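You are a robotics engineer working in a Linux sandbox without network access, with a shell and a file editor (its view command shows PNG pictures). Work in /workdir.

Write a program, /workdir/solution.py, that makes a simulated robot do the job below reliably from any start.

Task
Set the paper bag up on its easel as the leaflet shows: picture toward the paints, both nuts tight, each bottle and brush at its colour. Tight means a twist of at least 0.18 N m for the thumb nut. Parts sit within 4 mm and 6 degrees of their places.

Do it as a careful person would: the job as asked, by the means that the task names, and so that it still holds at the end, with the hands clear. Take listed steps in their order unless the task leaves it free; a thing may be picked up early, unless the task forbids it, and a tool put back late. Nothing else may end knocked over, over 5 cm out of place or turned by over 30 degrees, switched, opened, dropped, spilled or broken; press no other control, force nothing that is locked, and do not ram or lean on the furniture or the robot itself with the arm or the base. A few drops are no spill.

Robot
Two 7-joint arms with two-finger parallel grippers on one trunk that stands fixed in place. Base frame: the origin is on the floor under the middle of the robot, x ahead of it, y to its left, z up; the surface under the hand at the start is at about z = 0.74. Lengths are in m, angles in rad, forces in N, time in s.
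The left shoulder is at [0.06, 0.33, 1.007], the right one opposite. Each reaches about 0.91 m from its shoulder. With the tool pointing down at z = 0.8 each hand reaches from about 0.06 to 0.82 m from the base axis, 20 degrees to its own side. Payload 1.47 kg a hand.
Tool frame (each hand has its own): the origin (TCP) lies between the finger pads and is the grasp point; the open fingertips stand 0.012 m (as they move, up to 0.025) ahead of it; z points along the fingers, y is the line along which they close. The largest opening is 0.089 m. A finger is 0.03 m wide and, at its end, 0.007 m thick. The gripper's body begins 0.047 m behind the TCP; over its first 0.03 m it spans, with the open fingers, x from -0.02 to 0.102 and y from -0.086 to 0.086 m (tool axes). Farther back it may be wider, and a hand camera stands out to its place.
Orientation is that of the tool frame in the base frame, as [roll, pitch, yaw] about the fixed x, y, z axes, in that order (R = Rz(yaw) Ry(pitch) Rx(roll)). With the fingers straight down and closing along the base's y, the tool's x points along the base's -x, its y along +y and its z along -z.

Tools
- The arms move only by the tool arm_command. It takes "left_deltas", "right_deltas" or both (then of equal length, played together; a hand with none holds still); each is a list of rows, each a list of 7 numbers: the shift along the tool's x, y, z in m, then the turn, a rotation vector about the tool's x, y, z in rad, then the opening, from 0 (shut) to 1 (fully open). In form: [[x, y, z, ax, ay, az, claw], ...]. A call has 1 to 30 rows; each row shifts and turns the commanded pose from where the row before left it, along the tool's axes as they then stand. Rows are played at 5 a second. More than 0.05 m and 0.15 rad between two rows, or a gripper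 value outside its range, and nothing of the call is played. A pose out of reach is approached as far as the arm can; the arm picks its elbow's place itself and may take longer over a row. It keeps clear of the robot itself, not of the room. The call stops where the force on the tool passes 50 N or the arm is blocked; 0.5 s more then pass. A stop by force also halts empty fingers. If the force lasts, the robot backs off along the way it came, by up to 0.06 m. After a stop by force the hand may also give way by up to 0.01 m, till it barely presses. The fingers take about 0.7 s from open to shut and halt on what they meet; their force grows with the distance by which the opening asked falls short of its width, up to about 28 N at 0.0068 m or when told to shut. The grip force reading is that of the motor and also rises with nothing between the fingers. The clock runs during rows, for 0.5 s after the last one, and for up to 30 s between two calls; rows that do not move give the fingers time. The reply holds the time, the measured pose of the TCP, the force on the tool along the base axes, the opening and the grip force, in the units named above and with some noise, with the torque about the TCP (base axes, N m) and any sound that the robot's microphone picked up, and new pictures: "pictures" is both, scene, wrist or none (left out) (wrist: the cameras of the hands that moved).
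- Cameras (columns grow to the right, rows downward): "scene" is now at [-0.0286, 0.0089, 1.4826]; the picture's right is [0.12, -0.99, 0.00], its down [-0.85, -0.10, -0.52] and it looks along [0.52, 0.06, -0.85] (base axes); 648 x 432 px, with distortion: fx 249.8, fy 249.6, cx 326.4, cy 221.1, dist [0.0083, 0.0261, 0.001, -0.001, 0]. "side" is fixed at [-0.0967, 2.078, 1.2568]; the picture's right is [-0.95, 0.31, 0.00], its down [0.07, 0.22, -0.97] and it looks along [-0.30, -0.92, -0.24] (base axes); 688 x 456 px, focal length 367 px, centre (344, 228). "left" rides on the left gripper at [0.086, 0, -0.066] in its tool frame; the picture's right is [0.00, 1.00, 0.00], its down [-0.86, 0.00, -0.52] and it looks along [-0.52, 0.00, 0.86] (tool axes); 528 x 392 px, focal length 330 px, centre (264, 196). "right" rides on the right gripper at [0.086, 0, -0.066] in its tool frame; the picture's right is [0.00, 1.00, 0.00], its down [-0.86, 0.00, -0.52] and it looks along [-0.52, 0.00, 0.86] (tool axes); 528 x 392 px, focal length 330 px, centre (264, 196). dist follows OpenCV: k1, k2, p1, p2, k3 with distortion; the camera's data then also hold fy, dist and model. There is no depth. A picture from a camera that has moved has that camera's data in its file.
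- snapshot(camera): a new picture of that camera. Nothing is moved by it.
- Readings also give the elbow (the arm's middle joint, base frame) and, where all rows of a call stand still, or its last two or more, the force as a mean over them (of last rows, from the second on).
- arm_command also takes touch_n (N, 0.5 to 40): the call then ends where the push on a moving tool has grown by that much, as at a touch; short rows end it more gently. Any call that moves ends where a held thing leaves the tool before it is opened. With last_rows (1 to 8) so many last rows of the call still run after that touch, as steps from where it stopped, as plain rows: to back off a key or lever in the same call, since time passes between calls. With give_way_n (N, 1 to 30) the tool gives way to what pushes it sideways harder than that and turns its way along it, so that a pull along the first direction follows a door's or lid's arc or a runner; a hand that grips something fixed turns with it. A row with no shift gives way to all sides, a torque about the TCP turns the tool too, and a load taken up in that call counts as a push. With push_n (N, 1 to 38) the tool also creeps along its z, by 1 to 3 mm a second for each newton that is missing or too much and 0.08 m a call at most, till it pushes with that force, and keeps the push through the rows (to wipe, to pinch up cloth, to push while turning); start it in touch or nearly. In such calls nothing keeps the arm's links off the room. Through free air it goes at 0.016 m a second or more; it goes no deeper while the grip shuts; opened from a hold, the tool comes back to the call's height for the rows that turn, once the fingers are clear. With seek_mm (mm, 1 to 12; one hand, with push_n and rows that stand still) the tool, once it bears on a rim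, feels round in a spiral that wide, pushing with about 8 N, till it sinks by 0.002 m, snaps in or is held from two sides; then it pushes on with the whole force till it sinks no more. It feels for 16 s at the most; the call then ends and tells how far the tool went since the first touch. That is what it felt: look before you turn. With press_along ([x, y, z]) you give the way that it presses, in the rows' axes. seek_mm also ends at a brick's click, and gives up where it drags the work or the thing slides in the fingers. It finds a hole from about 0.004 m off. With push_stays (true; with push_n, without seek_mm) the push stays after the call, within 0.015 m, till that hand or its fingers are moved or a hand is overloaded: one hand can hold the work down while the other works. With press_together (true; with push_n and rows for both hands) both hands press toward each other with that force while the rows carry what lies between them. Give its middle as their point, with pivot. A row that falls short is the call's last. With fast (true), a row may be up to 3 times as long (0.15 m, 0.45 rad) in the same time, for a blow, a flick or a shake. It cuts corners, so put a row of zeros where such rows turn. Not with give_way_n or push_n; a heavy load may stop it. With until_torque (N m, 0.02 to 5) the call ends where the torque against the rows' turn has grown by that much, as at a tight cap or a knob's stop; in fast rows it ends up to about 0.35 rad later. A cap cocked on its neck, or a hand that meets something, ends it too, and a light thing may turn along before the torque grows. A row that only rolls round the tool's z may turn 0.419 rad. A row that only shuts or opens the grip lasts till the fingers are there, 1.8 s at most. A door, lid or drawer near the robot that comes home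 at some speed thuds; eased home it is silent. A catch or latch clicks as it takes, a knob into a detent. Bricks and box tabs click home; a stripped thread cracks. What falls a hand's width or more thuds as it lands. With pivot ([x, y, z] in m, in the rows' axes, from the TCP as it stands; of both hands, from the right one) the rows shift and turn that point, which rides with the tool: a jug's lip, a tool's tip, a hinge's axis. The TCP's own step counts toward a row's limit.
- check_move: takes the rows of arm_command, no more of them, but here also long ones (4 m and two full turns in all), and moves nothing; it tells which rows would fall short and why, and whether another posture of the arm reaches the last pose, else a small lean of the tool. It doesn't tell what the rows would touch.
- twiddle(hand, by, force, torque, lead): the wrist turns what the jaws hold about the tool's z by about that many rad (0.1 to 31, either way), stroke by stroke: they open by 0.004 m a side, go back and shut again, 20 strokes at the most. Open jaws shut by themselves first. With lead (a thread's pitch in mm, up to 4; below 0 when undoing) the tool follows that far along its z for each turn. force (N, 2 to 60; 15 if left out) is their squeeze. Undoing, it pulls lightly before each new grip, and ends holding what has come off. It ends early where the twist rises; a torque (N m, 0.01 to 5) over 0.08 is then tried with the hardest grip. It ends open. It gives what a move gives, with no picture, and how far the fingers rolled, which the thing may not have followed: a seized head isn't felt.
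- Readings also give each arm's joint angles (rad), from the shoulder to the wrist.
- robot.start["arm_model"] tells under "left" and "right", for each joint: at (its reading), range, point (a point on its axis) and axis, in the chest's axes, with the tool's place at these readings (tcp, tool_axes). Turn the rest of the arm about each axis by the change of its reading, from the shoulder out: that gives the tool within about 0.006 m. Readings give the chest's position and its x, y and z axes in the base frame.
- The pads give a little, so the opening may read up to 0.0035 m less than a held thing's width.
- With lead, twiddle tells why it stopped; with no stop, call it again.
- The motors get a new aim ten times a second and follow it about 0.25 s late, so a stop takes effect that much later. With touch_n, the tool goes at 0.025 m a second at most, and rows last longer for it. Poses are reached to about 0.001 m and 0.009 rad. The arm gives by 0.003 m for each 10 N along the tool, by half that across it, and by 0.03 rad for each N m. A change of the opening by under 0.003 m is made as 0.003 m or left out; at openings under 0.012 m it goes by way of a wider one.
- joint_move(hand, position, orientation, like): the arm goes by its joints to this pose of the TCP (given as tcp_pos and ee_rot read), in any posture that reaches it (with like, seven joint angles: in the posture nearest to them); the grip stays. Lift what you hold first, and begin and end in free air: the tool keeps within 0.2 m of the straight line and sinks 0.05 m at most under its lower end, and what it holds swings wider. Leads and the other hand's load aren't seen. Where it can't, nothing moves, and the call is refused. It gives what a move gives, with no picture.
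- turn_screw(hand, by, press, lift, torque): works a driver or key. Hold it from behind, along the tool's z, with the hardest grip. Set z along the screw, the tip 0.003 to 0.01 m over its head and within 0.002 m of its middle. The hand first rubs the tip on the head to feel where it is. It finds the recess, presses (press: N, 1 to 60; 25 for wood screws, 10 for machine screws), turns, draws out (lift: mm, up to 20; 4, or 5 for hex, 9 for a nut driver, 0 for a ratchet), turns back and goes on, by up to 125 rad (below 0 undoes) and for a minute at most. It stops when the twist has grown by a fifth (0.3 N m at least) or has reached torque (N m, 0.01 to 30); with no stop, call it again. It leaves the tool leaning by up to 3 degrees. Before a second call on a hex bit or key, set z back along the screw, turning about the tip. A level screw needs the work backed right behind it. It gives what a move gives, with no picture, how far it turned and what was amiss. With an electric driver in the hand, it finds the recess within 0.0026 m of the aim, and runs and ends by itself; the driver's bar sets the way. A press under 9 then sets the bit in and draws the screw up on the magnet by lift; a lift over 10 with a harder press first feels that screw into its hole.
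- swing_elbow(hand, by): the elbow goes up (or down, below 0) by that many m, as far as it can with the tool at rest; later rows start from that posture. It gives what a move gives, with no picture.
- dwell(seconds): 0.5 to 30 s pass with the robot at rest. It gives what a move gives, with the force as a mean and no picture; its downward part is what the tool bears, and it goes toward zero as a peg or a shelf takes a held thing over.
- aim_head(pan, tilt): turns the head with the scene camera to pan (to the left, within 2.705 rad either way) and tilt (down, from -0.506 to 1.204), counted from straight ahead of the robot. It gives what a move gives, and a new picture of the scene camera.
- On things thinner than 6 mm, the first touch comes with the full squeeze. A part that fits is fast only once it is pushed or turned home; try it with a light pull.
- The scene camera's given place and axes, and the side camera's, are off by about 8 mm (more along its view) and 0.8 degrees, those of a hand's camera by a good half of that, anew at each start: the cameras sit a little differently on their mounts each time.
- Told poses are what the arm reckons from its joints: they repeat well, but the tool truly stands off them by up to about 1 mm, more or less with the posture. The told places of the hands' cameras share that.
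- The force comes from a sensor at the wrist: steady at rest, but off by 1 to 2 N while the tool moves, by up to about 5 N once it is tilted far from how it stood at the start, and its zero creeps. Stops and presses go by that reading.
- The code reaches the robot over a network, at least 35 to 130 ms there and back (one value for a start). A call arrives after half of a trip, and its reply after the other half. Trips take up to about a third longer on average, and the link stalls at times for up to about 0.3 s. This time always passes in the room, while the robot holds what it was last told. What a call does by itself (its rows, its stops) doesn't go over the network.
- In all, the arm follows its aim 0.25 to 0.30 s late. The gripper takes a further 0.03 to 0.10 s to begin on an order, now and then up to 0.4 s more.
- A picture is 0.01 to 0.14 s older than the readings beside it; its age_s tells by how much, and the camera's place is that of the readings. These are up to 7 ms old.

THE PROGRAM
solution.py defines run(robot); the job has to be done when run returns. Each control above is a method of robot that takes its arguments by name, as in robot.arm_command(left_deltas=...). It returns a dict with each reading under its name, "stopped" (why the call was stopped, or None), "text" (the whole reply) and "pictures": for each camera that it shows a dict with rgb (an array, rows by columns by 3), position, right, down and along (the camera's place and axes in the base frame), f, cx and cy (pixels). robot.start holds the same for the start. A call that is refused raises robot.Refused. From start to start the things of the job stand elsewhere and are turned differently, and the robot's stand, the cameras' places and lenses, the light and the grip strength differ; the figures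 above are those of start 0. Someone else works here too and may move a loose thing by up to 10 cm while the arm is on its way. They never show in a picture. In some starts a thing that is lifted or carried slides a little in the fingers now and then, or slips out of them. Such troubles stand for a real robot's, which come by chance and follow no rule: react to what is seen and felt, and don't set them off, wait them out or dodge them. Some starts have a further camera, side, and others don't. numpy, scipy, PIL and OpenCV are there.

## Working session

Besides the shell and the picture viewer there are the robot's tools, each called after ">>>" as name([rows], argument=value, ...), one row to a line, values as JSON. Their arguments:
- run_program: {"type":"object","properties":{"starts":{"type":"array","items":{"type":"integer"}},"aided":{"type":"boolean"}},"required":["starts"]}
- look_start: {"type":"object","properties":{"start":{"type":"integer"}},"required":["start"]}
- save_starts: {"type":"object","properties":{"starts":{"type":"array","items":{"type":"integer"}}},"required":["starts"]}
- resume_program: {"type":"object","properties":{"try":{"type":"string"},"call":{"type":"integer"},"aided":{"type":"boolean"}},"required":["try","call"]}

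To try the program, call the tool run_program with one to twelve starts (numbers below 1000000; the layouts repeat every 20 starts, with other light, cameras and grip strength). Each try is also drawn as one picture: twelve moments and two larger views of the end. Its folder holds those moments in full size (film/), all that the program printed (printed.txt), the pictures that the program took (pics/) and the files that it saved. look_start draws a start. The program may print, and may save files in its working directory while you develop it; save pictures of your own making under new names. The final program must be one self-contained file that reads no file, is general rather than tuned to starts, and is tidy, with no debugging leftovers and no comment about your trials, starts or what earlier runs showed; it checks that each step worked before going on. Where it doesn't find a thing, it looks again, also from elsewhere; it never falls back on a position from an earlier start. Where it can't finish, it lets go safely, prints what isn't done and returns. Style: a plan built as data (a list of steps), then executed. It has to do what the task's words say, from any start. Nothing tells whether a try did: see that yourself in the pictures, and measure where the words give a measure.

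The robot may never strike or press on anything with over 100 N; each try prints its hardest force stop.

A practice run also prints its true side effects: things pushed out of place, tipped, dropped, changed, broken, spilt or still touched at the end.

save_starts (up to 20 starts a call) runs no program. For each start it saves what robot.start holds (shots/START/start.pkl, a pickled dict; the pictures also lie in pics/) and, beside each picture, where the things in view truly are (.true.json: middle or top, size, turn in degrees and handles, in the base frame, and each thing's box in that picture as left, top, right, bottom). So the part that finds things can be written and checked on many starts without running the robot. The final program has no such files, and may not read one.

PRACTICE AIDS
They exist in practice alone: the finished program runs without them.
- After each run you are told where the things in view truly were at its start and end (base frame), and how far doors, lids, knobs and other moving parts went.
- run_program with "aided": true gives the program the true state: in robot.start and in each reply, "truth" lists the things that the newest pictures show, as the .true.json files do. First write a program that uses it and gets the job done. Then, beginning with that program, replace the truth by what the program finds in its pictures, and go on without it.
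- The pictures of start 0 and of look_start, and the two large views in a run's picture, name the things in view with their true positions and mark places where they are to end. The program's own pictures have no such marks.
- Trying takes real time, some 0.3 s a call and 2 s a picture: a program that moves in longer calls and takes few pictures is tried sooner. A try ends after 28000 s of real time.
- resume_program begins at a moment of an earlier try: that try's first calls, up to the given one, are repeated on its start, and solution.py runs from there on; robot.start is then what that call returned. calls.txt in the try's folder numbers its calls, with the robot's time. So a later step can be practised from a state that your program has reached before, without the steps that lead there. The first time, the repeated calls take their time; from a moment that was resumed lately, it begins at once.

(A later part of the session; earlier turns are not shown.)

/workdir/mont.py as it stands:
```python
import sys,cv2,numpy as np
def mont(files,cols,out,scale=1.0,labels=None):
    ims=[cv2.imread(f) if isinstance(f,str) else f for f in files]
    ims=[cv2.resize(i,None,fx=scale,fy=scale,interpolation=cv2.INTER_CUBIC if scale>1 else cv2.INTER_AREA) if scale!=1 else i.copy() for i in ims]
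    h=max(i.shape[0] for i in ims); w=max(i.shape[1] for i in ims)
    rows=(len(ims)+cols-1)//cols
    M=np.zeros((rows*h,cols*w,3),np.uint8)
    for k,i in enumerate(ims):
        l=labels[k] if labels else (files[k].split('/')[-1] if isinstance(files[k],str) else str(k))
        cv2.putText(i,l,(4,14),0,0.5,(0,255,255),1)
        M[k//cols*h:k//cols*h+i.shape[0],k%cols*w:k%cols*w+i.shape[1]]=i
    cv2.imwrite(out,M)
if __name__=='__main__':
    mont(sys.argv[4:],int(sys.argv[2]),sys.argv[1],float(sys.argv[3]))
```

```bash
cd /workdir; cat src/e_see.py; cat mock.py dv.py pk.py
```

```text
# ------------------------------------------------------ finding the things

VIEW_PLAY = (0.7, 0.7, 0.7, 0.07, 0.07, 0.07)
MOUNT_PLAY = (4, 4, 5, 0.5, 0.5, 0.5)
LOOKS = np.array([turn(Z, way) @ turn(Y, -tilt) @ DOWN @ turn(Z, roll)
                  for tilt in (0, 18, 36, 54, 72) for way in ALL_ROUND[:12 if tilt else 1] for roll in ALL_ROUND])


class Scene:
    """What is known of the table, and the means to find out more."""

    def __init__(self, robot):
        self.robot = robot
        self.left, self.right = self.arms = Arm(robot, 'left'), Arm(robot, 'right')
        self.head_mount = Body(None, EYE)
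        self.parts = kit()
        self.base, self.board = Body(BASE), Body(BOARD)
        self.racks, self.table = Body(RACKS, EYE, self.board), Body(TABLE, EYE, self.board)
        self.keep_out = [Body(shape, EYE, self.board) for shape in [UNSURVEYED, *KEEP_OUT]]
        self.views = {}

    def other(self, arm):
        return self.left if arm is self.right else self.right

    def things(self, but=None):
        """All bodies that are known and can be seen."""
        found = [part for part in self.parts.values() if part.local is not None and part is not but]
        return [self.base, self.racks, self.board, *found]

    def obstacles(self, arm, but=None):
        if self.board.local is None:
            return planes_of([Body(Shape([box(span(3000, 1700), span(3000), (0, 990))]), EYE), *self.other(arm).bodies()])
        return planes_of([*self.things(but or arm.held), self.table, *self.keep_out, *self.other(arm).bodies()])

    def photo(self, arm=None):
        """A new picture from an arm's camera, or from the head."""
        camera = arm.side if arm else 'scene'
        picture = self.robot.snapshot(camera=camera)['pictures'][camera]
        blinds = [body for each in self.arms for body in each.bodies()[:1 if each is arm else 2]]
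        return View(picture, arm.mount if arm else self.head_mount, blinds)

    def park(self, arm):
        """Takes the arm out of the way, to its own side."""
        if not arm.parked:
            poses = np.array([shift(x, arm.sign * y, 1120) @ turn(Z, yaw) @ DOWN
                              for x, y in ((330, 470), (300, 540)) for yaw in ALL_ROUND])
            self.go_to_best(arm, poses, abs(arm.posture(poses).roll - arm.roll) / 60)
            arm.parked = True

    def go_to_best(self, arm, poses, costs, planes=None, accept=lambda pose: True):
        """Goes to the cheapest of the poses that is clear and can be reached."""
        planes = self.obstacles(arm) if planes is None else planes
        costs = costs + arm.strain(poses)
        order = np.argsort(costs)[:min(400, np.isfinite(costs).sum())]
        for pose, _ in zip((pose for pose in poses[order] if accept(pose) and arm.clearance(pose[None], planes)[0] > 22), range(5)):
            try:
                return arm.travel(pose, planes)
            except Trouble as trouble:
                if 'no clear way' not in str(trouble):
                    raise
        raise Trouble(f'the {arm.side} hand finds no place to go to')

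    def look(self, arm, target, distance, along, yaw=None, planes=None):
        """A picture of target, from about that distance and looking about along that direction."""
        aims = np.array([shift(*-reach * unit(np.array([aside, 0, 1]))) for reach in (distance, 1.25 * distance)
                         for aside in (0, 0.3, -0.3)])
        cameras = (shift(*target) @ LOOKS @ LENS @ shift(*-inv(LENS)[:3, :3] @ LENS[:3, 3]))[:, None] @ aims
        off_middle = np.tile([0, 0.5, 0.5, 0.7, 1.2, 1.2], len(LOOKS))
        cameras = cameras.reshape(-1, 4, 4)
        tools = cameras @ inv(LENS)
        costs = (off_middle + (angle_between(target - cameras[:, :3, 3], along) / 18) ** 2
                 + norm(tools[:, :3, 3] - arm.pose[:3, 3], axis=1) / 400)
        if yaw is None:
            costs += abs(arm.posture(tools).roll - arm.roll) / 120
        else:
            costs += (angle_between(tools[:, :3, 1], rotate(turn(Z, yaw), Y)) / 30) ** 2
        blinds = planes_of(self.other(arm).bodies())
        self.go_to_best(arm, tools, costs, planes,
                        lambda tool: entry(blinds - [0, 0, 0, 12], (tool @ LENS)[:3, 3], target[None])[0] > 1)
        return self.photo(arm)

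    def look_over(self, arm, spot, distance, yaw, slant):
        """A picture of a spot on the board with the hand turned by yaw and the sight slanting from the upright."""
        yaw = arm.sign * yaw + heading(self.board.pose)
        along = rotate(turn(Z, yaw) @ turn(Y, -slant), -Z)
        return self.look(arm, carry(self.board.pose, (*spot, BASE_TOP))[0], distance, along, yaw)

    def find_easel(self):
        """Finds the base roughly from the head, or else from the hands."""
        def glances():
            yield self.photo()
            for arm in self.arms:
                self.park(arm)
            for pan, tilt in ((0, 0.95), (0.3, 0.8), (-0.3, 0.8)):
                self.robot.aim_head(pan=pan, tilt=tilt)
                yield self.photo()
            for arm in self.arms:
                yield self.look(arm, np.array([560, arm.sign * 80, TABLE_HEIGHT]), 450, X - 2 * Z)
                self.park(arm)
        for view in glances():
            fit, pose = spot_base(view)
            if fit > 0.7:
                self.base.put(pose)
                self.board.put(pose)
                return
        raise Trouble('the base is nowhere to be seen')

    def survey(self, side):
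        """Learns from several views of the base how this hand's camera sits, then looks over its half of the board."""
        arm = getattr(self, side)
        self.park(self.other(arm))
        first, views = not self.views, []
        for yaw, slant in ((0, 38), (90, 12), (180, 0), (270, 32)):
            view = self.look_over(arm, (0, 0), 270, yaw, slant)
            if first and not views:
                fit, pose = spot_base(view)
                if fit < 0.6:
                    raise Trouble('the base is not where the head saw it')
                self.base.put(pose)
                self.board.put(pose)
            seen, _ = climb(BASE, self.base.pose, self.base.pose, (6, 6, 5, 0.5, 0.5, 0.8), [(view, view.depth([]))], 12)
            view.local = inv(view.camera) @ self.base.pose @ inv(seen) @ view.camera
            views.append(view)
        spread = (10, 10, 5, 0.05, 0.05, 2) if first else (0.5, 0.5, 0.5, 0.02, 0.02, 0.1)
        adjust(views, [self.base], {self.base: (self.base.pose, spread)},
               loose={arm.mount: MOUNT_PLAY, **dict.fromkeys(views, VIEW_PLAY)})
        if agreement(self.base, views, [self.base])[0] < 0.5:
            raise Trouble(f'the {side} camera does not make out the base')
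        self.base.put(levelled(self.base.pose))
        if first:
            self.board.put(self.base.pose)
        views += [self.look_over(arm, (-60, arm.sign * 290), 340, yaw, slant) for yaw, slant in ((270, 5), (90, 25), (20, 38))]
        self.views[side] = views

    def take_stock(self):
        """Finds the board and every part in the survey's pictures."""
        views = [view for side in self.views.values() for view in side]
        sights = [(view, view.depth([self.base])) for view in views]
        for spread in (3, 40):
            pose, _ = climb(RACKS, self.board.pose, self.board.pose, (spread, spread, 0, 0, 0, spread / 6), sights)
            self.board.put(pose)
            adjust(views, [self.board, self.racks], {self.board: (pose, (2, 2, 0.01, 0.01, 0.01, 0.3))}, [self.base])
            if agreement(self.racks, views, self.things())[0] > 0.35:
                break
        for part in sorted(self.parts.values(), key=lambda part: part.rack is None):
            if not self.search(part, views):
                self.find(part)
        self.keep_out = [body for body in self.keep_out if body.shape is not UNSURVEYED]

    def resting(self, shape, poses):
        """The poses, raised or lowered until the shape rests on what is under it."""
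        points = carry(poses, shape.rims[::len(shape.rims) // 60 + 1])
        sky = self.board.pose[:3, 3] + 1e7 * Z
        share = entry(planes_of([self.table, self.board, self.racks, self.base]), sky, points.reshape(-1, 3))
        room = ((np.minimum(share, 1.0001) - 1) * 1e7).reshape(points.shape[:2]).min(1)
        return twist(room[:, None] * [0, 0, -1, 0, 0, 0]) @ poses

    def likely_spots(self, part, sights):
        """The places on the table at which the pictures agree best on the part's colour."""
        colour = part.shape.skins[0][0] if part.shape.skins else 'blue'
        grid = np.mgrid[-230:260:6, -560:560:6, 4:70:14].reshape(3, -1).T
        points, votes = carry(self.board.pose, grid), np.zeros(len(grid))
        for view, depth in sights:
            local = carry(inv(view.camera), points)
            pixels = view.pixels(local)
            cells = view.index(pixels)
            shown = cv2.blur(view.colours[colour].astype(np.float32), (5, 5))
            votes += shown[cells] * (view.inside(pixels) & (local[:, 2] < depth[cells]) & (local[:, 2] > 30))
        for twin in self.things(part):
            if twin.shape is part.shape:
                votes[gaps(twin.planes, points).min(-1) < 8] = 0
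        for _ in range(4):
            spot = points[votes.argmax()]
            if votes.max() > 0.3:
                yield spot
            votes[norm((points - spot)[:, :2], axis=1) < 30] = 0

    def search(self, part, views):
        """Looks for the part in these pictures: in its rack first, then anywhere and lying anyhow."""
        sights = [(view, view.depth(self.things(part))) for view in views]

        def nearest(point):
            def size(sight):
                local = carry(inv(sight[0].camera), point)
                pixel = sight[0].pixels(local)
                shown = sight[0].inside(pixel, 15)[0] and 30 < local[0, 2] < sight[1][sight[0].index(pixel)][0] + 10
                return shown * sight[0].focal / norm(local)
            return sorted(filter(size, sights), key=size)[-4:]

        def settle_on(pose, frame, spread, some):
            part.put(pose)
            adjust([view for view, _ in some], [part], {part: (frame, spread)}, self.things())
            share, length = agreement(part, [view for view, _ in some], self.things())
            if share < 0.5 or length < 80:
                part.put(None)
            return part.local is not None

        if part.rack is not None:
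            rack = self.board.pose @ part.rack
            some, spread = nearest(carry(rack, part.shape.middle)[0]), (1, 1, 0.3, 1, 1, 1.5)
            if some and settle_on(climb(part.shape, rack, rack, spread, some)[0], rack, spread, some):
                return True
        found = []
        for spot in self.likely_spots(part, sights):
            some, count = nearest(spot), 500
            turns = twist(RANDOM.uniform(0, 360, (count, 1)) * [0, 0, 0, 0, 0, 1]) @ RANDOM.choice(part.kind.rests, count)
            inner = RANDOM.choice(part.shape.rims, (count, 2)).mean(1)
            turns[:, :3, 3] = spot - np.einsum('nij,nj->ni', turns[:, :3, :3], inner)
            seeds = self.resting(part.shape, turns)
            for seed in seeds[np.argsort(-match(part.shape, seeds, some, rough=True))[:3 * bool(some)]]:
                frame = shift(*carry(seed, part.shape.middle)[0])
                tip = 700 / np.ptp(part.shape.corners, axis=0).max()
                found.append((*climb(part.shape, seed, frame, (7, 7, 3, tip, tip, tip), some, 10), some))
        if not found:
            return False
        pose, score, some = max(found, key=lambda each: each[1])
        if score < 10 or not settle_on(pose, shift(*carry(pose, part.shape.middle)[0]), (3, 3, 3, 6, 6, 6), some):
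            return False
        self.square_up(part)
        if part.kind.round:
            axis = part.pose[:3, 2]
            slant = turn(Z, np.degrees(np.arctan2(axis[1], axis[0]))) @ turn(Y, angle_between(axis, Z))
            part.put(shift(*part.pose[:3, 3]) @ slant)
        return True

    def square_up(self, part):
        """Takes a part that stands all but level as level, and one that has no top as right side up."""
        middle = part.shape.middle
        if part.kind.flips and part.pose[2, 2] < 0:
            part.put(part.pose @ shift(*middle) @ turn(Y, 180) @ shift(*-middle))
        level = levelled(part.pose @ shift(*middle)) @ shift(*-middle)
        if norm(carry(level, part.shape.corners) - carry(part.pose, part.shape.corners), axis=1).max() < 1.8:
            part.put(level, part.parent)

    def find(self, part, near=None):
        """Looks about for a part until it is found: around near, if given, and then all over the table."""
        spots = [(x, y) for y in (0, -300, 300) for x in (-90, 110)]
        if near is not None:
            here = carry(inv(self.board.pose), near)[0, :2]
            spots = [here] + sorted(spots, key=lambda spot: norm(spot - here))
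        for spot in spots:
            point = carry(self.board.pose, (*spot, 20))[0]
            arm = min(self.arms, key=lambda arm: norm(arm.shoulder - point) + 1000 * bool(arm.held))
            self.park(self.other(arm))
            views = []
            for along in ((0.5, -0.3, -1), (0.1, 0.45, -1)):
                try:
                    views.append(self.look(arm, point, 330, np.array(along)))
                except Trouble as trouble:
                    print(f'Looking for the {part.name}: {trouble}')
            if views and self.search(part, views):
                return
        raise Trouble(f'the {part.name} is nowhere to be seen')

    def resight(self, part, view):
        """Whether the part still shows where it was known to be; if so, its pose is refined."""
        before, frame, spread = part.pose, shift(*part.middle), (1.5, 1.5, 0.5, 0.6, 0.6, 1.5)
        pose, _ = climb(part.shape, before, frame, spread, [(view, view.depth(self.things(part)))])
        part.put(pose, part.parent)
        adjust([view], [part], {part: (frame, spread)}, self.things())
        share, length = agreement(part, [view], self.things())
        if share > 0.5 and length > 40:
            self.square_up(part)
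            return True
        part.put(before, part.parent)
        return False

    def gauge(self, part, views, frame, spread):
        """Fits the part and the easel together, so that the cameras' errors drop out.

        Returns the part's covariance in frame, and whether it shows as fitted.
        """
        riders = [each for each in self.parts.values() if each.parent is self.base and each is not part]
        frames = [each for each in riders if each.kind in (upright(), bar())]
        loose = dict.fromkeys(views, VIEW_PLAY)

        def fit(reaches):
            free = {self.base: (self.base.pose, (0.7, 0.7, 0.1, 0.01, 0.01, 0.2)), part: (frame, spread),
                    **{each: (each.pose, (0.25, 0.25, 0.1, 0.2, 0.2, 0.3)) for each in frames}}
            return adjust(views, [self.base, part, *frames], free, self.things(), loose, reaches)[part]

        def sights(but):
            return [(view, view.depth([thing for thing in self.things() if thing is not but])) for view in views]

        share, length = agreement(self.base, views, self.things())
        if share < 0.5 and length > 200:
            self.base.put(climb(BASE, self.base.pose, self.base.pose, (5, 5, 0, 0, 0, 1), sights(self.base), 10)[0])
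        around = sights(part)
        part.put(climb(part.shape, part.pose, frame, np.multiply(spread, 0.6), around, 6)[0], part.parent)
        covariance = fit((3, 3, 2, 2, 1.5, 1.5))
        wide = np.where(np.greater(spread, 1), 4, 1) * spread
        pose, score = climb(part.shape, part.pose, frame, wide, around, 12)
        if score > 1.15 * max(match(part.shape, part.pose[None], around, rough=False)[0], 0) + 10:
            part.put(pose, part.parent)
            covariance = fit((3, 2, 2, 1.5, 1.5))
        share, length = agreement(part, views, self.things())
        return covariance, share > 0.45 and length > 40


"""kinematic mock with truth for perception: checks planning on all layouts"""
from dv import *
import dv
class Refused(Exception): pass
class Mock:
    Refused=Refused
    def __init__(s,n):
        s.start=pk.start(n); s.n=n; s.time=0; s.calls=0; s.T={};s.o={};s.q={}
        for side in('left','right'):
            a=Arm(s,side); s.T[side]=a.pose; s.o[side]=a.opening; s.q[side]=a.roll
        s.model={side:Arm(s,side) for side in s.T}; s.width=None; s.turned=0
    def reply(s,stopped=None):
        r={'stopped':stopped,'text':stopped or ''}
        for side,T in s.T.items():
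            at=s.model[side].posture(T)
            r.update({side+'_tcp_pos':T[:3,3]/1000,side+'_ee_rot':Rotation.from_matrix(T[:3,:3]).as_euler('xyz'),side+'_opening':s.o[side]/1000,side+'_elbow':at.elbow/1000,side+'_wrist_force':[0,0,0],side+'_joint angles':[0]*6+[np.radians(at.roll)]})
        return r
    def arm_command(s,**k):
        side='left' if 'left_deltas' in k else 'right'; rows=np.array(k[side+'_deltas']); assert 1<=len(rows)<=30
        lim=3 if k.get('fast') else 1
        assert norm(rows[:,:3],axis=1).max()<=0.05*lim and norm(rows[:,3:6],axis=1).max()<=0.15*lim and 0<=rows[:,6].min() and rows[:,6].max()<=1,rows
        s.calls+=1; s.time+=0.7+0.2*len(rows); stop=None
        for r in rows:
            s.T[side]=s.T[side]@twist([*r[:3]*1000,*np.degrees(r[3:6])]); s.o[side]=r[6]*89 if r[6]>0 else s.width-1
            if 'until_torque' in k:
                s.turned+=np.degrees(norm(r[3:6]))
                if s.turned>2200: stop='the torque grew; now the measured'; break
        return s.reply(stop)
    def check_move(s,**k): return {'text':'ok'}
    def swing_elbow(s,**k): print('   swing'); return s.reply()
def true_poses(n):
    B=shift(*pk.basepos(n)*1000,749); out={}; nuts=['left nut','right nut']
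    for t in pk.truth(n):
        c=np.array(t['centre'])*1000
        if 'slotted' in t['name']: out['bar']=shift(*c)@turn(Z,t['yaw']+90)@shift(z=-5)
        if 'bottle' in t['name']: out['red bottle' if 'red' in t['name'] else 'green bottle']=shift(*c)@(turn(Z,-90)@turn(Y,90) if t['tilt']>45 else EYE)@shift(z=-50)
        if 'nut' in t['name'] and nuts: out[nuts.pop(0)]=shift(*c)@turn(Z,180 if t['tilt']<80 else t['yaw']+90)@turn(Y,t['tilt'])@shift(z=-7)
    return B,out
def desc(arm,T):
    at=arm.posture(T); return f"{arm.side[0]} tilt {angle_between(T[:3,2],-Z):.0f} cam {np.round((T[:3,:3]@X),1)} slack {at.slack:.0f} roll {at.roll:.0f} bend {at.bend:.0f}"
def go(n,verbose=True):
    robot=Mock(n); B,poses=true_poses(n)
    class J(Job):
        def photo(s,arm=None): return SimpleNamespace(told=EYE,camera=EYE)
        def find_easel(s): s.base.put(B); s.board.put(B)
        def survey(s,side):
            arm=getattr(s,side); s.park(s.other(arm))
            for spot,d,yaw,slant in [((0,0),270,y,sl) for y,sl in ((0, 38), (90, 12), (180, 0), (270, 32))]+[((-60,arm.sign*290),340,y,sl) for y,sl in((270, 5), (90, 25), (20, 38))]:
                s.look_over(arm,spot,d,yaw,slant)
                if verbose>1: print('  look',desc(arm,arm.pose),arm.pose[:3,3].round(),round(robot.time))
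        def take_stock(s):
            for p in s.parts.values():
                if p.rack is not None: p.put(B@p.rack)
                elif p.name in poses: p.put(poses[p.name])
                else: p.put(B@shift(-140,-150-60*('left' in p.name))); print('  made up',p.name)
            s.keep_out=s.keep_out[1:]
        def resight(s,p,v): return True
        def gauge(s,*a): return np.eye(6)*1e-6,True
        def find(s,part,near=None): part.put(part.last)
        def let_go(s,arm,e):
            p=arm.held; Job.let_go(s,arm,e); p.last=raised(p.pose,2.2); p.put(p.last,p.parent)
        def pick(s,arm,part,grip):
            robot.width=grip.width; print(f'  {part.name}: pick',desc(arm,part.pose@grip.tool),'at',carry(grip.tool,[0,0,fingertip(grip.width)])[0].round(),'w',grip.width,f'{time.time()-t0:.0f}s'); Job.pick(s,arm,part,grip)
        def lower_into(s,arm,place):
            p=arm.held; hid=s.placing_strain(arm,p,p.local[None],place)[0]-max(arm.strain(place.pose()@inv(p.local)),arm.strain(raised(place.pose()@inv(p.local),place.clear+5)))
            print('      place',desc(arm,raised(place.pose()@inv(p.local),place.clear)),'final' if place.final else 'SPARE','HIDDEN' if hid>1 else '',round(float(s.placing_room(p,p.local,arm.opening+1,place)),1)); s.hid=hid>1; Job.lower_into(s,arm,place)
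        def measure_held(s,arm,place,spread): return 1 if s.hid else 0
        def watch(s,arm,place): Job.watch(s,arm,place); h=s.other(arm); print('      watch',desc(h,h.pose),'along',(h.pose@LENS)[:3,2].round(1))
        def choose_stroke(s,part):
            r=Job.choose_stroke(s,part); robot.turned=0; robot.width=27; print('      stroke',desc(r[0],r[1]),r[2]); return r
    for st in PLAN: st.action=getattr(J,st.action.__name__)
    dv.Job=J; t0=time.time(); run(robot); dv.Job=Job
    print('start',n,'robot time',round(robot.time),'calls',robot.calls,'cpu',round(time.time()-t0))
if __name__=='__main__':
    for n in map(int,sys.argv[2:]): print('=== start',n,pk.basepos(n)); go(n,int(sys.argv[1]))
"""dev helpers: load the sources, draw overlays"""
import pickle,glob,sys,time,cv2,numpy as np
from mont import mont
import pk
np.set_printoptions(suppress=True,linewidth=200,precision=2)
for f in sorted(glob.glob('/workdir/src/[a-y]_*.py')): exec(compile(open(f).read(),f,'exec'))
def overlay(view,bodies,blockers=(),k=2,crop=None,rot=True):
    im=cv2.resize(view.rgb[:,:,::-1].copy(),None,fx=k,fy=k,interpolation=cv2.INTER_CUBIC)
    for b in bodies:
        if b.pose is None: continue
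        e=edge_offsets(b,view,[x for x in [*bodies,*blockers] if x.pose is not None],2)
        for p,o,s in zip(view.pixels(e.local),e.offset,e.strength):
            c=(0,255,0) if abs(o)<0.6 and s>0.2 else (0,255,255) if abs(o)<1.2 and s>0.2 else (255,0,255)
            cv2.circle(im,tuple(np.round(((p+.5)*k-.5)*8).astype(int)),6,c,-1,cv2.LINE_AA,3)
    if crop is not None:
        c=((view.project(np.array([crop[0]]))[0]+.5)*k).astype(int); h=crop[1]
        c=np.clip(c,h,np.array(im.shape[1::-1])-h); im=im[c[1]-h:c[1]+h,c[0]-h:c[0]+h]
    return cv2.rotate(im,cv2.ROTATE_180) if rot else im
import pickle,cv2,numpy as np,sys
from mont import mont
def load(run,name):
    r=pickle.load(open(f'runs/{run}/{name}.pkl','rb'))
    return list(r['pictures'].values())[0]
def show(run,names,cols=3,scale=1.25,out='v/a.png'):
    mont([cv2.rotate(load(run,n)['rgb'][:,:,::-1].copy(),cv2.ROTATE_180) for n in names],cols,out,scale,names)
A=np.array
def proj(pic,P):
    P=np.asarray(P,float); d=P-pic['position']
    z=d@pic['along']; x=d@pic['right']/z; y=d@pic['down']/z
    if 'dist' in pic:
        k1,k2,p1,p2,k3=pic['dist']; r2=x*x+y*y; s=1+k1*r2+k2*r2**2+k3*r2**3
        x,y=x*s+2*p1*x*y+p2*(r2+2*x*x),y*s+p1*(r2+2*y*y)+2*p2*x*y
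    return np.stack([pic['cx']+pic['f']*x,pic['cy']+pic.get('fy',pic['f'])*y],-1)
def ortho(pic,c,sx,sy,z,res):
    xs=c[0]+sx/2-(np.arange(int(sx/res))+.5)*res; ys=c[1]+sy/2-(np.arange(int(sy/res))+.5)*res
    X,Y=np.meshgrid(xs,ys,indexing='ij'); uv=proj(pic,np.stack([X,Y,np.full_like(X,z)],-1)).astype(np.float32)
    return cv2.remap(pic['rgb'][:,:,::-1].copy(),uv[...,0]-.5,uv[...,1]-.5,cv2.INTER_CUBIC)
def start(s): return pickle.load(open(f'shots/{s}/start.pkl','rb'))
def truth(s):
    import glob,json
    th={}
    for f in sorted(glob.glob(f'shots/{s}/pics/*.true.json')):
        for t in json.load(open(f))['things']: th[(t['name'],tuple(t['centre']))]=t
    return list(th.values())
def basepos(s):
    b=[t for t in truth(s) if 'bag' in t['name'] and 'gift' in t['name']][0]['centre']
    return A([b[0]-0.072,b[1]-0.28])
```

```bash
cd /workdir; cat src/f_job.py
```

```text
# ------------------------------------------------------------ doing the job

NUT_PITCH, NUT_TORQUE = 1.0, 0.28
FEEL = sorted(((i + j % 2 / 2, j * 0.87) for i in range(-3, 4) for j in range(-3, 4)), key=lambda spot: norm(spot))[:25]


def raised(pose, height):
    return shift(z=height) @ pose


class Job(Scene):
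    """The steps that the plan is made of."""

    def posts(self, part):
        """The uprights that guide this part to its place."""
        if part.kind not in (bag(), bar(), nut()):
            return []
        return [self.parts[f'{side} upright'] for side, sign in (('left', 1), ('right', -1)) if sign * part.place[1, 3] >= 0]

    def seat(self, part):
        """Where the part belongs on the easel as that now stands."""
        pose = self.base.pose @ part.place
        tops = np.array([carry(post.pose, (0, 0, POST_HEIGHT + 10))[0] for post in self.posts(part)])
        if len(tops):
            across = tops[0] - tops[-1] if len(tops) == 2 else pose[:3, 1]
            pose = shift(*tops.mean(0)[:2], pose[2, 3]) @ turn(Z, np.degrees(np.arctan2(-across[0], across[1])))
        return pose

    def seats(self, part):
        return [SimpleNamespace(pose=lambda yaw=yaw: self.seat(part) @ turn(Z, yaw), depth=part.depth, clear=part.clear,
                                final=True) for yaw in part.kind.yaws]

    def spare_places(self, part):
        """Where the part can be put down to be taken anew."""
        if part.rack is not None and part.kind is not upright():
            poses, depth = [self.board.pose @ part.rack @ turn(Z, yaw) for yaw in part.kind.yaws], RACK_TOP - RACK_FLOOR
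        else:
            spots = [self.board.pose @ shift(x, y) for x in (-130, -100) for y in (0, -70, 70, -140, 140, -210, 210)]
            others = planes_of([thing for thing in self.things(part) if thing is not self.board])
            room = clearance(carry(np.array(spots), part.shape.rims), np.zeros(len(part.shape.rims)), others)
            poses = [spots[k] @ turn(Z, yaw) for k in np.argsort(-room.clip(0, 35), kind='stable')[:2] if room[k] > 8
                     for yaw in part.kind.yaws]
            depth = 0
        return [SimpleNamespace(pose=lambda pose=pose: pose, depth=depth, clear=depth + 15, final=False) for pose in poses]

    def lift_for(self, part):
        """How far the part has to go straight up to be free."""
        if norm(part.pose[:2, 3] - (self.base.pose @ part.place)[:2, 3]) < 8:
            return max(part.clear + (self.base.pose @ part.place)[2, 3] - part.pose[2, 3], 15)
        return 35

    @staticmethod
    def standoff(part, hold):
        """How far behind its grip the hand has to be for the fingers to be off the part."""
        return float(np.clip(38 - carry(hold, part.shape.corners)[:, 2].min(), 55, 85))

    def room_cost(self, part, tools, openings):
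        """A cost for how close the hand comes to other things; infinite where it would touch them."""
        floor = planes_of([self.table, self.board])
        others = planes_of([thing for thing in [*self.things(part), *self.keep_out] if thing is not self.board])
        least = np.min([hand_clearance(tools, opening, others) for opening in openings], 0)
        low = np.min([hand_clearance(tools, opening, floor) for opening in openings], 0)
        return np.where((least > 1.5) & (low > 1.2), 6 / np.maximum(least, 1), np.inf)

    def placing_strain(self, arm, part, holds, place):
        """The cost of bringing the part to a place with each of these holds (its poses in the tool's frame)."""
        tools = place.pose() @ inv(holds)
        cost = np.maximum(arm.strain(tools), arm.strain(raised(tools, place.clear + 5)))
        foot = carry(inv(LENS) @ holds, (0, 0, 0))[:, 0]
        sidelong = angle_between(foot, rotate(inv(LENS) @ holds, -Z))
        return cost + 1.5 * ((abs(foot[:, 1]) > 0.53 * foot[:, 2]) | (sidelong < 9))

    def placing_room(self, part, hold, width, place):
        tool = place.pose() @ inv(hold)
        way = [raised(tool, height) for height in np.linspace(0, place.clear, 4)]
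        away = min((self.room_cost(part, between(tool, back, 20, 9), [width + 7]).max()
                    for back in self.retreats(part, tool, hold)))
        return max(self.room_cost(part, np.array(way), [width]).max(), self.room_cost(part, tool[None], [width + 7])[0], away)

    def retreats(self, part, tool, hold):
        back = self.standoff(part, hold)
        return [tool @ shift(z=-back), raised(tool, back)]

    def choose_grip(self, part, places):
        """The arm and grip that best serve both to take the part and to bring it to one of the places."""
        grips = part.kind.grips
        holds = inv([grip.tool for grip in grips])
        starts = [part.pose]
        if part.kind.flips and part.pose[2, 2] < 0.4:
            starts.append(part.pose @ shift(*part.shape.middle) @ turn(Y, 180) @ shift(*-part.shape.middle))
        backs = twist(np.array([self.standoff(part, hold) for hold in holds])[:, None] * [0, 0, -1, 0, 0, 0])
        options = []
        for start, arm in product(starts, self.arms):
            tools = start @ inv(holds)
            taking = np.max([arm.strain(poses) for poses in (tools, tools @ backs, raised(tools, self.lift_for(part)))], 0)
            taking += [grip.cost for grip in grips] + abs(arm.posture(tools).roll - arm.roll) / 400 + 0.5 * arm.parked
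            for place in places:
                costs = taking + self.placing_strain(arm, part, holds, place)
                costs += abs(arm.posture(tools).roll - arm.posture(place.pose() @ inv(holds)).roll) / 400
                options += [(costs[k], k, start, arm, place, tools[k]) for k in np.flatnonzero(costs < 25)]
        taking_room, feasible = {}, []
        for cost, k, start, arm, place, tool in sorted(options, key=lambda option: option[0]):
            if feasible and cost > min(feasible)[0] or len(feasible) > 60:
                break
            grip = grips[k]
            if (k, id(start)) not in taking_room:
                room = self.room_cost(part, tool[None], [grip.width + 2 * grip.play, grip.width])[0]
                if room < np.inf:
                    room = max(room, self.room_cost(part, between(tool, tool @ backs[k], 20, 9), [grip.width + 2 * grip.play]).max())
                taking_room[k, id(start)] = room
            cost += taking_room[k, id(start)]
            if cost < np.inf:
                cost += self.placing_room(part, holds[k], grip.width, place)
            if cost < np.inf:
                feasible.append((cost, len(feasible), start, arm, grip))
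        if not feasible:
            return None
        _, _, start, arm, grip = min(feasible)
        part.put(start)
        return arm, grip

    def choose_place(self, arm, part, places):
        """The best of the places for the part as it is held now."""
        costs = [self.placing_strain(arm, part, part.local[None], place)[0]
                 + abs(arm.posture(place.pose() @ inv(part.local)).roll - arm.roll) / 400 for place in places]
        costs = [cost if cost == np.inf else cost + self.placing_room(part, part.local, arm.opening + 1, place)
                 for cost, place in zip(costs, places)]
        return places[np.argmin(costs)] if min(costs, default=np.inf) < np.inf else None

    def pick(self, arm, part, grip):
        """Takes the part, after a last look at it."""
        self.park(self.other(arm))
        arm.jaws = grip.width + 2 * grip.play
        back = shift(z=-self.standoff(part, inv(grip.tool)))
        arm.travel(part.pose @ grip.tool @ back, self.obstacles(arm))
        view, planned = self.photo(arm), part.pose @ grip.tool
        if not self.resight(part, view):
            near = part.middle
            part.put(None)
            self.find(part, near)
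            raise Trouble(f'the {part.name} had moved')
        tool = part.pose @ grip.tool
        if norm(untwist(inv(planned) @ tool)) > 6:
            raise Trouble(f'the {part.name} had shifted')
        lift = self.lift_for(part)
        arm.play(between(arm.aim, tool @ back @ arm.lag, 5, 3))
        if arm.glide(tool @ shift(z=-6), 5, touch_n=5) or arm.glide(tool, 1.5, touch_n=3):
            short = norm(arm.pose[:3, 3] - tool[:3, 3])
            arm.glide(arm.pose @ (shift(z=-2) if short < 3 else back), 10)
            if short >= 3:
                raise Trouble(f'the fingers met something on the way to the {part.name}')
        seen = untwist(inv(arm.pose) @ part.pose @ grip.tool)
        arm.grip(0)
        if not -4 < arm.opening - grip.width < 2.5:
            arm.grip(grip.width + 2 * grip.play)
            arm.glide(arm.pose @ back)
            raise Trouble(f'the fingers missed the {part.name}')
        arm.held, part.parent, part.local = part, arm, twist(seen * [1, 0, 1, 0, 1, 0]) @ inv(grip.tool)
        arm.play(between(arm.aim, raised(arm.aim, lift), 8, 3))

    def steer(self, arm, pose, pace, **until):
        """Moves the held part straight to this pose."""
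        return arm.glide(pose @ inv(arm.held.local), pace, **until)

    def watch(self, arm, place):
        """Brings the other hand to where it sees the held part's lower end from the side."""
        part, helper = arm.held, self.other(arm)
        target = raised(place.pose(), place.depth + 10)[:3, 3]
        side = unit(arm.pose[:3, 1] * [1, 1, 0])
        side *= np.sign(side @ (target - helper.shoulder) + 300 * side[0])
        seated = Body(hand(round(arm.opening) + 7).shape, place.pose() @ inv(part.local))
        try:
            self.look(helper, target, 210, side - 0.7 * Z, planes=np.concatenate([self.obstacles(helper), seated.planes]))
        except Trouble as trouble:
            print(f'No second view of the {part.name}: {trouble}')

    def measure_held(self, arm, place, spread):
        """Measures how the part sits in the fingers and to the easel.  Returns how unsure its lower end is."""
        part, frame = arm.held, arm.pose @ shift(z=10)
        views = [self.photo(each) for each in self.arms if not each.parked]
        covariance, shown = self.gauge(part, views, frame, spread)
        lever = np.cross(np.eye(3), carry(inv(frame), part.pose[:3, 3])[0]).T
        spread = (frame[:3, :3] @ np.c_[np.eye(3), np.radians(lever)])[:2]
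        return np.sqrt(np.linalg.eigvalsh(spread @ covariance @ spread.T).max()) if shown else np.inf

    def lower_into(self, arm, place):
        """Brings the held part over its place, feels it in, and lets go."""
        part, helper = arm.held, self.other(arm)
        first, later = (2, 0.8, 1.5, 0.3, 1.5, 0.3), (1.1, 0.6, 0.7, 0.2, 1.1, 0.2)

        def over(height, aside=(0, 0)):
            return shift(*aside, height) @ place.pose()

        def height():
            return part.pose[2, 3] - place.pose()[2, 3]

        for _ in range(4):
            off = untwist(inv(over(place.clear)) @ part.pose)
            arm.travel(over(place.clear) @ inv(part.local), self.obstacles(arm))
            unsure = self.measure_held(arm, place, first)
            if unsure > 0.8 and place.depth and helper.parked:
                self.watch(arm, place)
                unsure = self.measure_held(arm, place, first)
            off = untwist(inv(over(place.clear)) @ part.pose)
            if norm(off[:2]) < 4 and norm(off[3:]) < 3 and abs(off[2]) < 5:
                break
            if self.choose_place(arm, part, [place]) is None:
                raise Trouble(f'the {part.name} has slid too far in the fingers')
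        self.steer(arm, over(place.clear - 2), 3)
        offsets = iter(FEEL)
        for attempt in range(len(FEEL) if place.depth else 0):
            aside = next(offsets)
            if self.steer(arm, over(place.depth + 3, aside), 3, touch_n=3):
                self.steer(arm, raised(part.pose, 5), 3)
            if attempt % 3 == 0:
                if attempt and helper.parked:
                    self.watch(arm, place)
                before = (inv(place.pose()) @ part.pose)[:2, 3]
                self.measure_held(arm, place, later)
                if norm((inv(place.pose()) @ part.pose)[:2, 3] - before) > 1:
                    offsets = iter(FEEL)
                    aside = next(offsets)
                self.steer(arm, over(place.depth + 1.5, aside), 1.5, touch_n=3)
            if not self.steer(arm, over(place.depth - 4, aside), 1, touch_n=3) or height() < place.depth - 3:
                break
            self.steer(arm, raised(part.pose, 6), 3)
        else:
            aside = 0, 0
            if place.depth:
                self.steer(arm, over(place.clear), 10)
                raise Trouble(f'the {part.name} does not go in')
        for _ in range(4):
            if height() < 5 or not self.steer(arm, over(3, aside), 4, touch_n=6):
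                self.steer(arm, over(-3, aside), 1, touch_n=3)
            if height() < 3:
                break
            aside = aside + 0.5 * unit(arm.force[:2])
            self.steer(arm, over(height() + 4, aside), 2)
        self.let_go(arm, place.final)

    def let_go(self, arm, on_easel):
        """Opens the fingers and draws the hand off the part."""
        part, hold = arm.held, arm.held.local
        arm.glide(raised(arm.pose, 0.8), 2)
        arm.held = None
        part.put(part.pose, self.base if on_easel else None)
        arm.grip(arm.opening + 9)
        self.back_off(arm, self.retreats(part, arm.aim, hold))

    def back_off(self, arm, goals):
        planes = self.obstacles(arm)
        ways = [between(arm.aim, goal, 10, 5) for goal in goals]
        ways = [way[:max(1, np.argmin(np.r_[arm.posture(way).slack > 4, False]))] for way in ways]
        arm.play(max(ways, key=lambda way: min(arm.clearance(way, planes).min(), 3) + len(way) / 4))

    def in_place(self, part, views, pose):
        """Whether the pictures show the part at this pose on the easel."""
        spread = (1.1, 1.1, 1.1, 1.1, 1.1, 1.5)
        _, shown = self.gauge(part, views, shift(*part.middle), spread)
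        off = norm(part.middle - carry(pose, part.shape.middle)[0])
        tilt = angle_between(part.pose[:3, 2], Z)
        turned = min(abs(heading(inv(pose @ turn(Z, yaw)) @ part.pose)) for yaw in part.kind.yaws)
        return shown and off < 3.5 and tilt < 5 and (part.kind.round or turned < 5)

    def confirm(self, arm, part, pose):
        """Checks by sight that the part sits at this pose, from where the hand is or else from the front."""
        if self.in_place(part, [self.photo(each) for each in self.arms if not each.parked], pose):
            return True
        self.park(self.other(arm))
        part.put(pose @ turn(Z, min(part.kind.yaws, key=lambda yaw: abs(heading(inv(pose @ turn(Z, yaw)) @ part.pose)))), self.base)
        return self.in_place(part, [self.look(arm, part.middle, 230, rotate(self.base.pose, X - 0.8 * Z))], pose)

    def install(self, name):
        """Brings a part to its place, by way of a spare place if it cannot be held suitably at once."""
        part = self.parts[name]
        for _ in range(3):
            if part.seated:
                return
            if part.local is None:
                self.find(part)
            if not isinstance(part.parent, Arm):
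                choice = self.choose_grip(part, self.seats(part)) or self.choose_grip(part, self.spare_places(part))
                if choice is None:
                    raise Trouble(f'the {name} cannot be gripped where it is')
                self.pick(choice[0], part, choice[1])
            arm = part.parent
            place = self.choose_place(arm, part, self.seats(part)) or self.choose_place(arm, part, self.spare_places(part))
            if place is None:
                raise Trouble(f'the {name} cannot be set down as it is held')
            self.lower_into(arm, place)
            if place.final:
                part.seated = self.confirm(arm, part, self.seat(part))
            if not part.seated:
                near = part.middle
                part.put(None)
                self.find(part, near)
        if not part.seated:
            raise Trouble(f'the {name} is not in its place')

    def choose_stroke(self, part):
        """The arm and the row of poses with which the nut is best turned clockwise."""
        foot = self.seat(part)[:3, 3] - NUT_RISE * Z
        options = []
        for arm, pitch in product(self.arms, (0, 10, -10, 18, -18, 26, -26)):
            slant, aside = np.radians(abs(pitch)), -pitch / 4.5
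            depth = (4.5 - (15 - abs(aside)) * np.sin(slant)) / np.cos(slant)
            grip = turn(Y, -pitch) @ DOWN @ shift(aside, 0, depth - fingertip(27))
            tools = np.array([shift(*foot + 7 * Z) @ turn(Z, -yaw) @ grip for yaw in range(0, 720, 15)])
            costs = arm.strain(tools) + self.room_cost(part, tools, [27, 37])
            smooth = abs(np.diff(arm.posture(tools).roll)) < 60
            for first, steps in product(range(24), (12, 8, 6, 4)):
                if smooth[first:first + steps].all():
                    cost = (costs[first:first + steps + 1].max() + arm.strain(raised(tools[first], 22)) / 4 + 12 / steps
                            + abs(pitch) / 10 + arm.parked)
                    options.append((cost, arm, tools[first], 15 * steps))
        cost, arm, start, sweep = min(options, key=lambda option: option[0])
        if cost == np.inf:
            raise Trouble(f'the {part.name} cannot be turned')
        return arm, start, sweep

    def tighten(self, name):
        """Screws a nut down stroke by stroke, until the wrist feels the twist that is asked for."""
        part = self.parts[name]
        if part.tight:
            return
        self.install(name)
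        arm, start, sweep = self.choose_stroke(part)
        self.park(self.other(arm))
        arm.jaws = 42
        arm.travel(raised(start, 22), self.obstacles(arm))
        view = self.photo(arm)
        self.gauge(part, [view], shift(*part.middle), (1, 1, 2, 0.5, 0.5, 0.5))
        told = view.told @ arm.mount.local @ inv(view.camera)
        axis = carry(told, part.middle)[0] * [1, 1, 0]
        start = shift(*axis - self.seat(part)[:3, 3] * [1, 1, 0]) @ start

        def stroke(angles):
            return [shift(*axis - NUT_PITCH * angle / 360 * Z) @ turn(Z, -angle) @ shift(*-axis) @ start for angle in angles]

        arm.glide(start, 3, touch_n=4)
        turned, firm = 0, False
        try:
            while not part.tight:
                if turned > 360 * (NUT_RISE / NUT_PITCH + 3):
                    raise Trouble(f'the {name} does not get tight')
                arm.play(stroke([0]))
                arm.grip(0)
                if not 22 < arm.opening < 30:
                    raise Trouble(f'the fingers missed the {name}')
                before = arm.pose
                angles = np.arange(1.5, 45.1, 1.5) if firm else np.arange(7.5, sweep + 1, 7.5)
                stopped = arm.play(stroke(angles), until_torque=NUT_TORQUE if firm else 0.16)
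                went = -heading(arm.pose @ inv(before)) % 360 if stopped else angles[-1]
                went = 0 if went > angles[-1] + 20 else went
                turned += went
                part.tight, firm = firm and stopped, stopped
                arm.jaws = 37
                arm.play([arm.aim] * 2 + stroke(np.linspace(went, 0, int(went / 20) + 2)[1:] if not part.tight else [went]), fast=True)
        finally:
            arm.grip(40)
            self.back_off(arm, [raised(arm.aim, 40), arm.aim @ shift(z=-40)])
        down = raised(self.seat(part), -NUT_RISE)
        part.put(down, self.base)
        if not self.confirm(arm, part, down):
            part.tight = False
            raise Trouble(f'the {name} is not down on the bar')

    def inspect(self):
        """Looks the finished easel over from the front."""
        self.park(self.left)
        target = carry(self.base.pose, (0, 0, 120))[0]
        views = [self.look(self.right, target, 330, rotate(self.base.pose, X + aside * Y - 0.7 * Z)) for aside in (0.5, -0.1)]
        for part in self.parts.values():
            pose = raised(self.base.pose @ part.place, -NUT_RISE * part.tight)
            if part.seated and not self.in_place(part, views, pose):
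                print(f'The {part.name} does not show at its place.')

    def recover(self):
        """After a trouble: gets both hands free of whatever they touch."""
        for arm in self.arms:
            if not arm.parked and self.board.local is not None and arm.clearance(arm.pose[None], self.obstacles(arm))[0] < 5:
                if not arm.held:
                    arm.grip(max(arm.opening + 8, 30))
                self.back_off(arm, [raised(arm.aim, 40), arm.aim @ shift(z=-40)])

    def finish(self):
        """Puts down what is still held and takes both hands clear."""
        for arm in self.arms:
            if arm.held:
                place = self.choose_place(arm, arm.held, self.spare_places(arm.held))
                if place:
                    self.lower_into(arm, place)
                else:
                    arm.glide(raised(arm.pose, self.board.pose[2, 3] - 15 - carry(arm.held.pose, arm.held.shape.corners)[:, 2].min()), 5, touch_n=4)
                    self.let_go(arm, False)
            self.park(arm)


# ------------------------------------------------------------------ the plan

def step(title, action, *arguments, after=None):
    return SimpleNamespace(title=title, action=action, arguments=arguments, after=after)


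PLAN = [
    step('find the easel', Job.find_easel),
    step('survey the left side', Job.survey, 'left', after='find the easel'),
    step('survey the right side', Job.survey, 'right', after='survey the left side'),
    step('find the parts', Job.take_stock, after='survey the right side'),
    step('stand the right upright', Job.install, 'right upright', after='find the parts'),
    step('stand the left upright', Job.install, 'left upright', after='stand the right upright'),
    step('slide the bag in', Job.install, 'bag', after='stand the left upright'),
    step('lay the bar on', Job.install, 'bar', after='slide the bag in'),
    step('screw on the left nut', Job.tighten, 'left nut', after='lay the bar on'),
    step('screw on the right nut', Job.tighten, 'right nut', after='lay the bar on'),
    step('stand the red bottle', Job.install, 'red bottle', after='find the parts'),
    step('stand the green bottle', Job.install, 'green bottle', after='find the parts'),
    step('stand the black brush', Job.install, 'black brush', after='find the parts'),
    step('stand the blue brush', Job.install, 'blue brush', after='find the parts'),
    step('look the easel over', Job.inspect, after='find the parts'),
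    step('take the hands clear', Job.finish),
]
ATTEMPTS = 5


def run(robot):
    job, done = Job(robot), {None}
    for each in PLAN:
        for _ in range(ATTEMPTS if each.after in done else 0):
            try:
                job.recover()
                each.action(job, *each.arguments)
            except (Trouble, robot.Refused) as trouble:
                print(f'Trying to {each.title}: {trouble}')
            else:
                done.add(each.title)
                break
    undone = [each.title for each in PLAN if each.title not in done]
    print('Not done: ' + ', '.join(undone) + '.' if undone else 'The easel is set up.')
```

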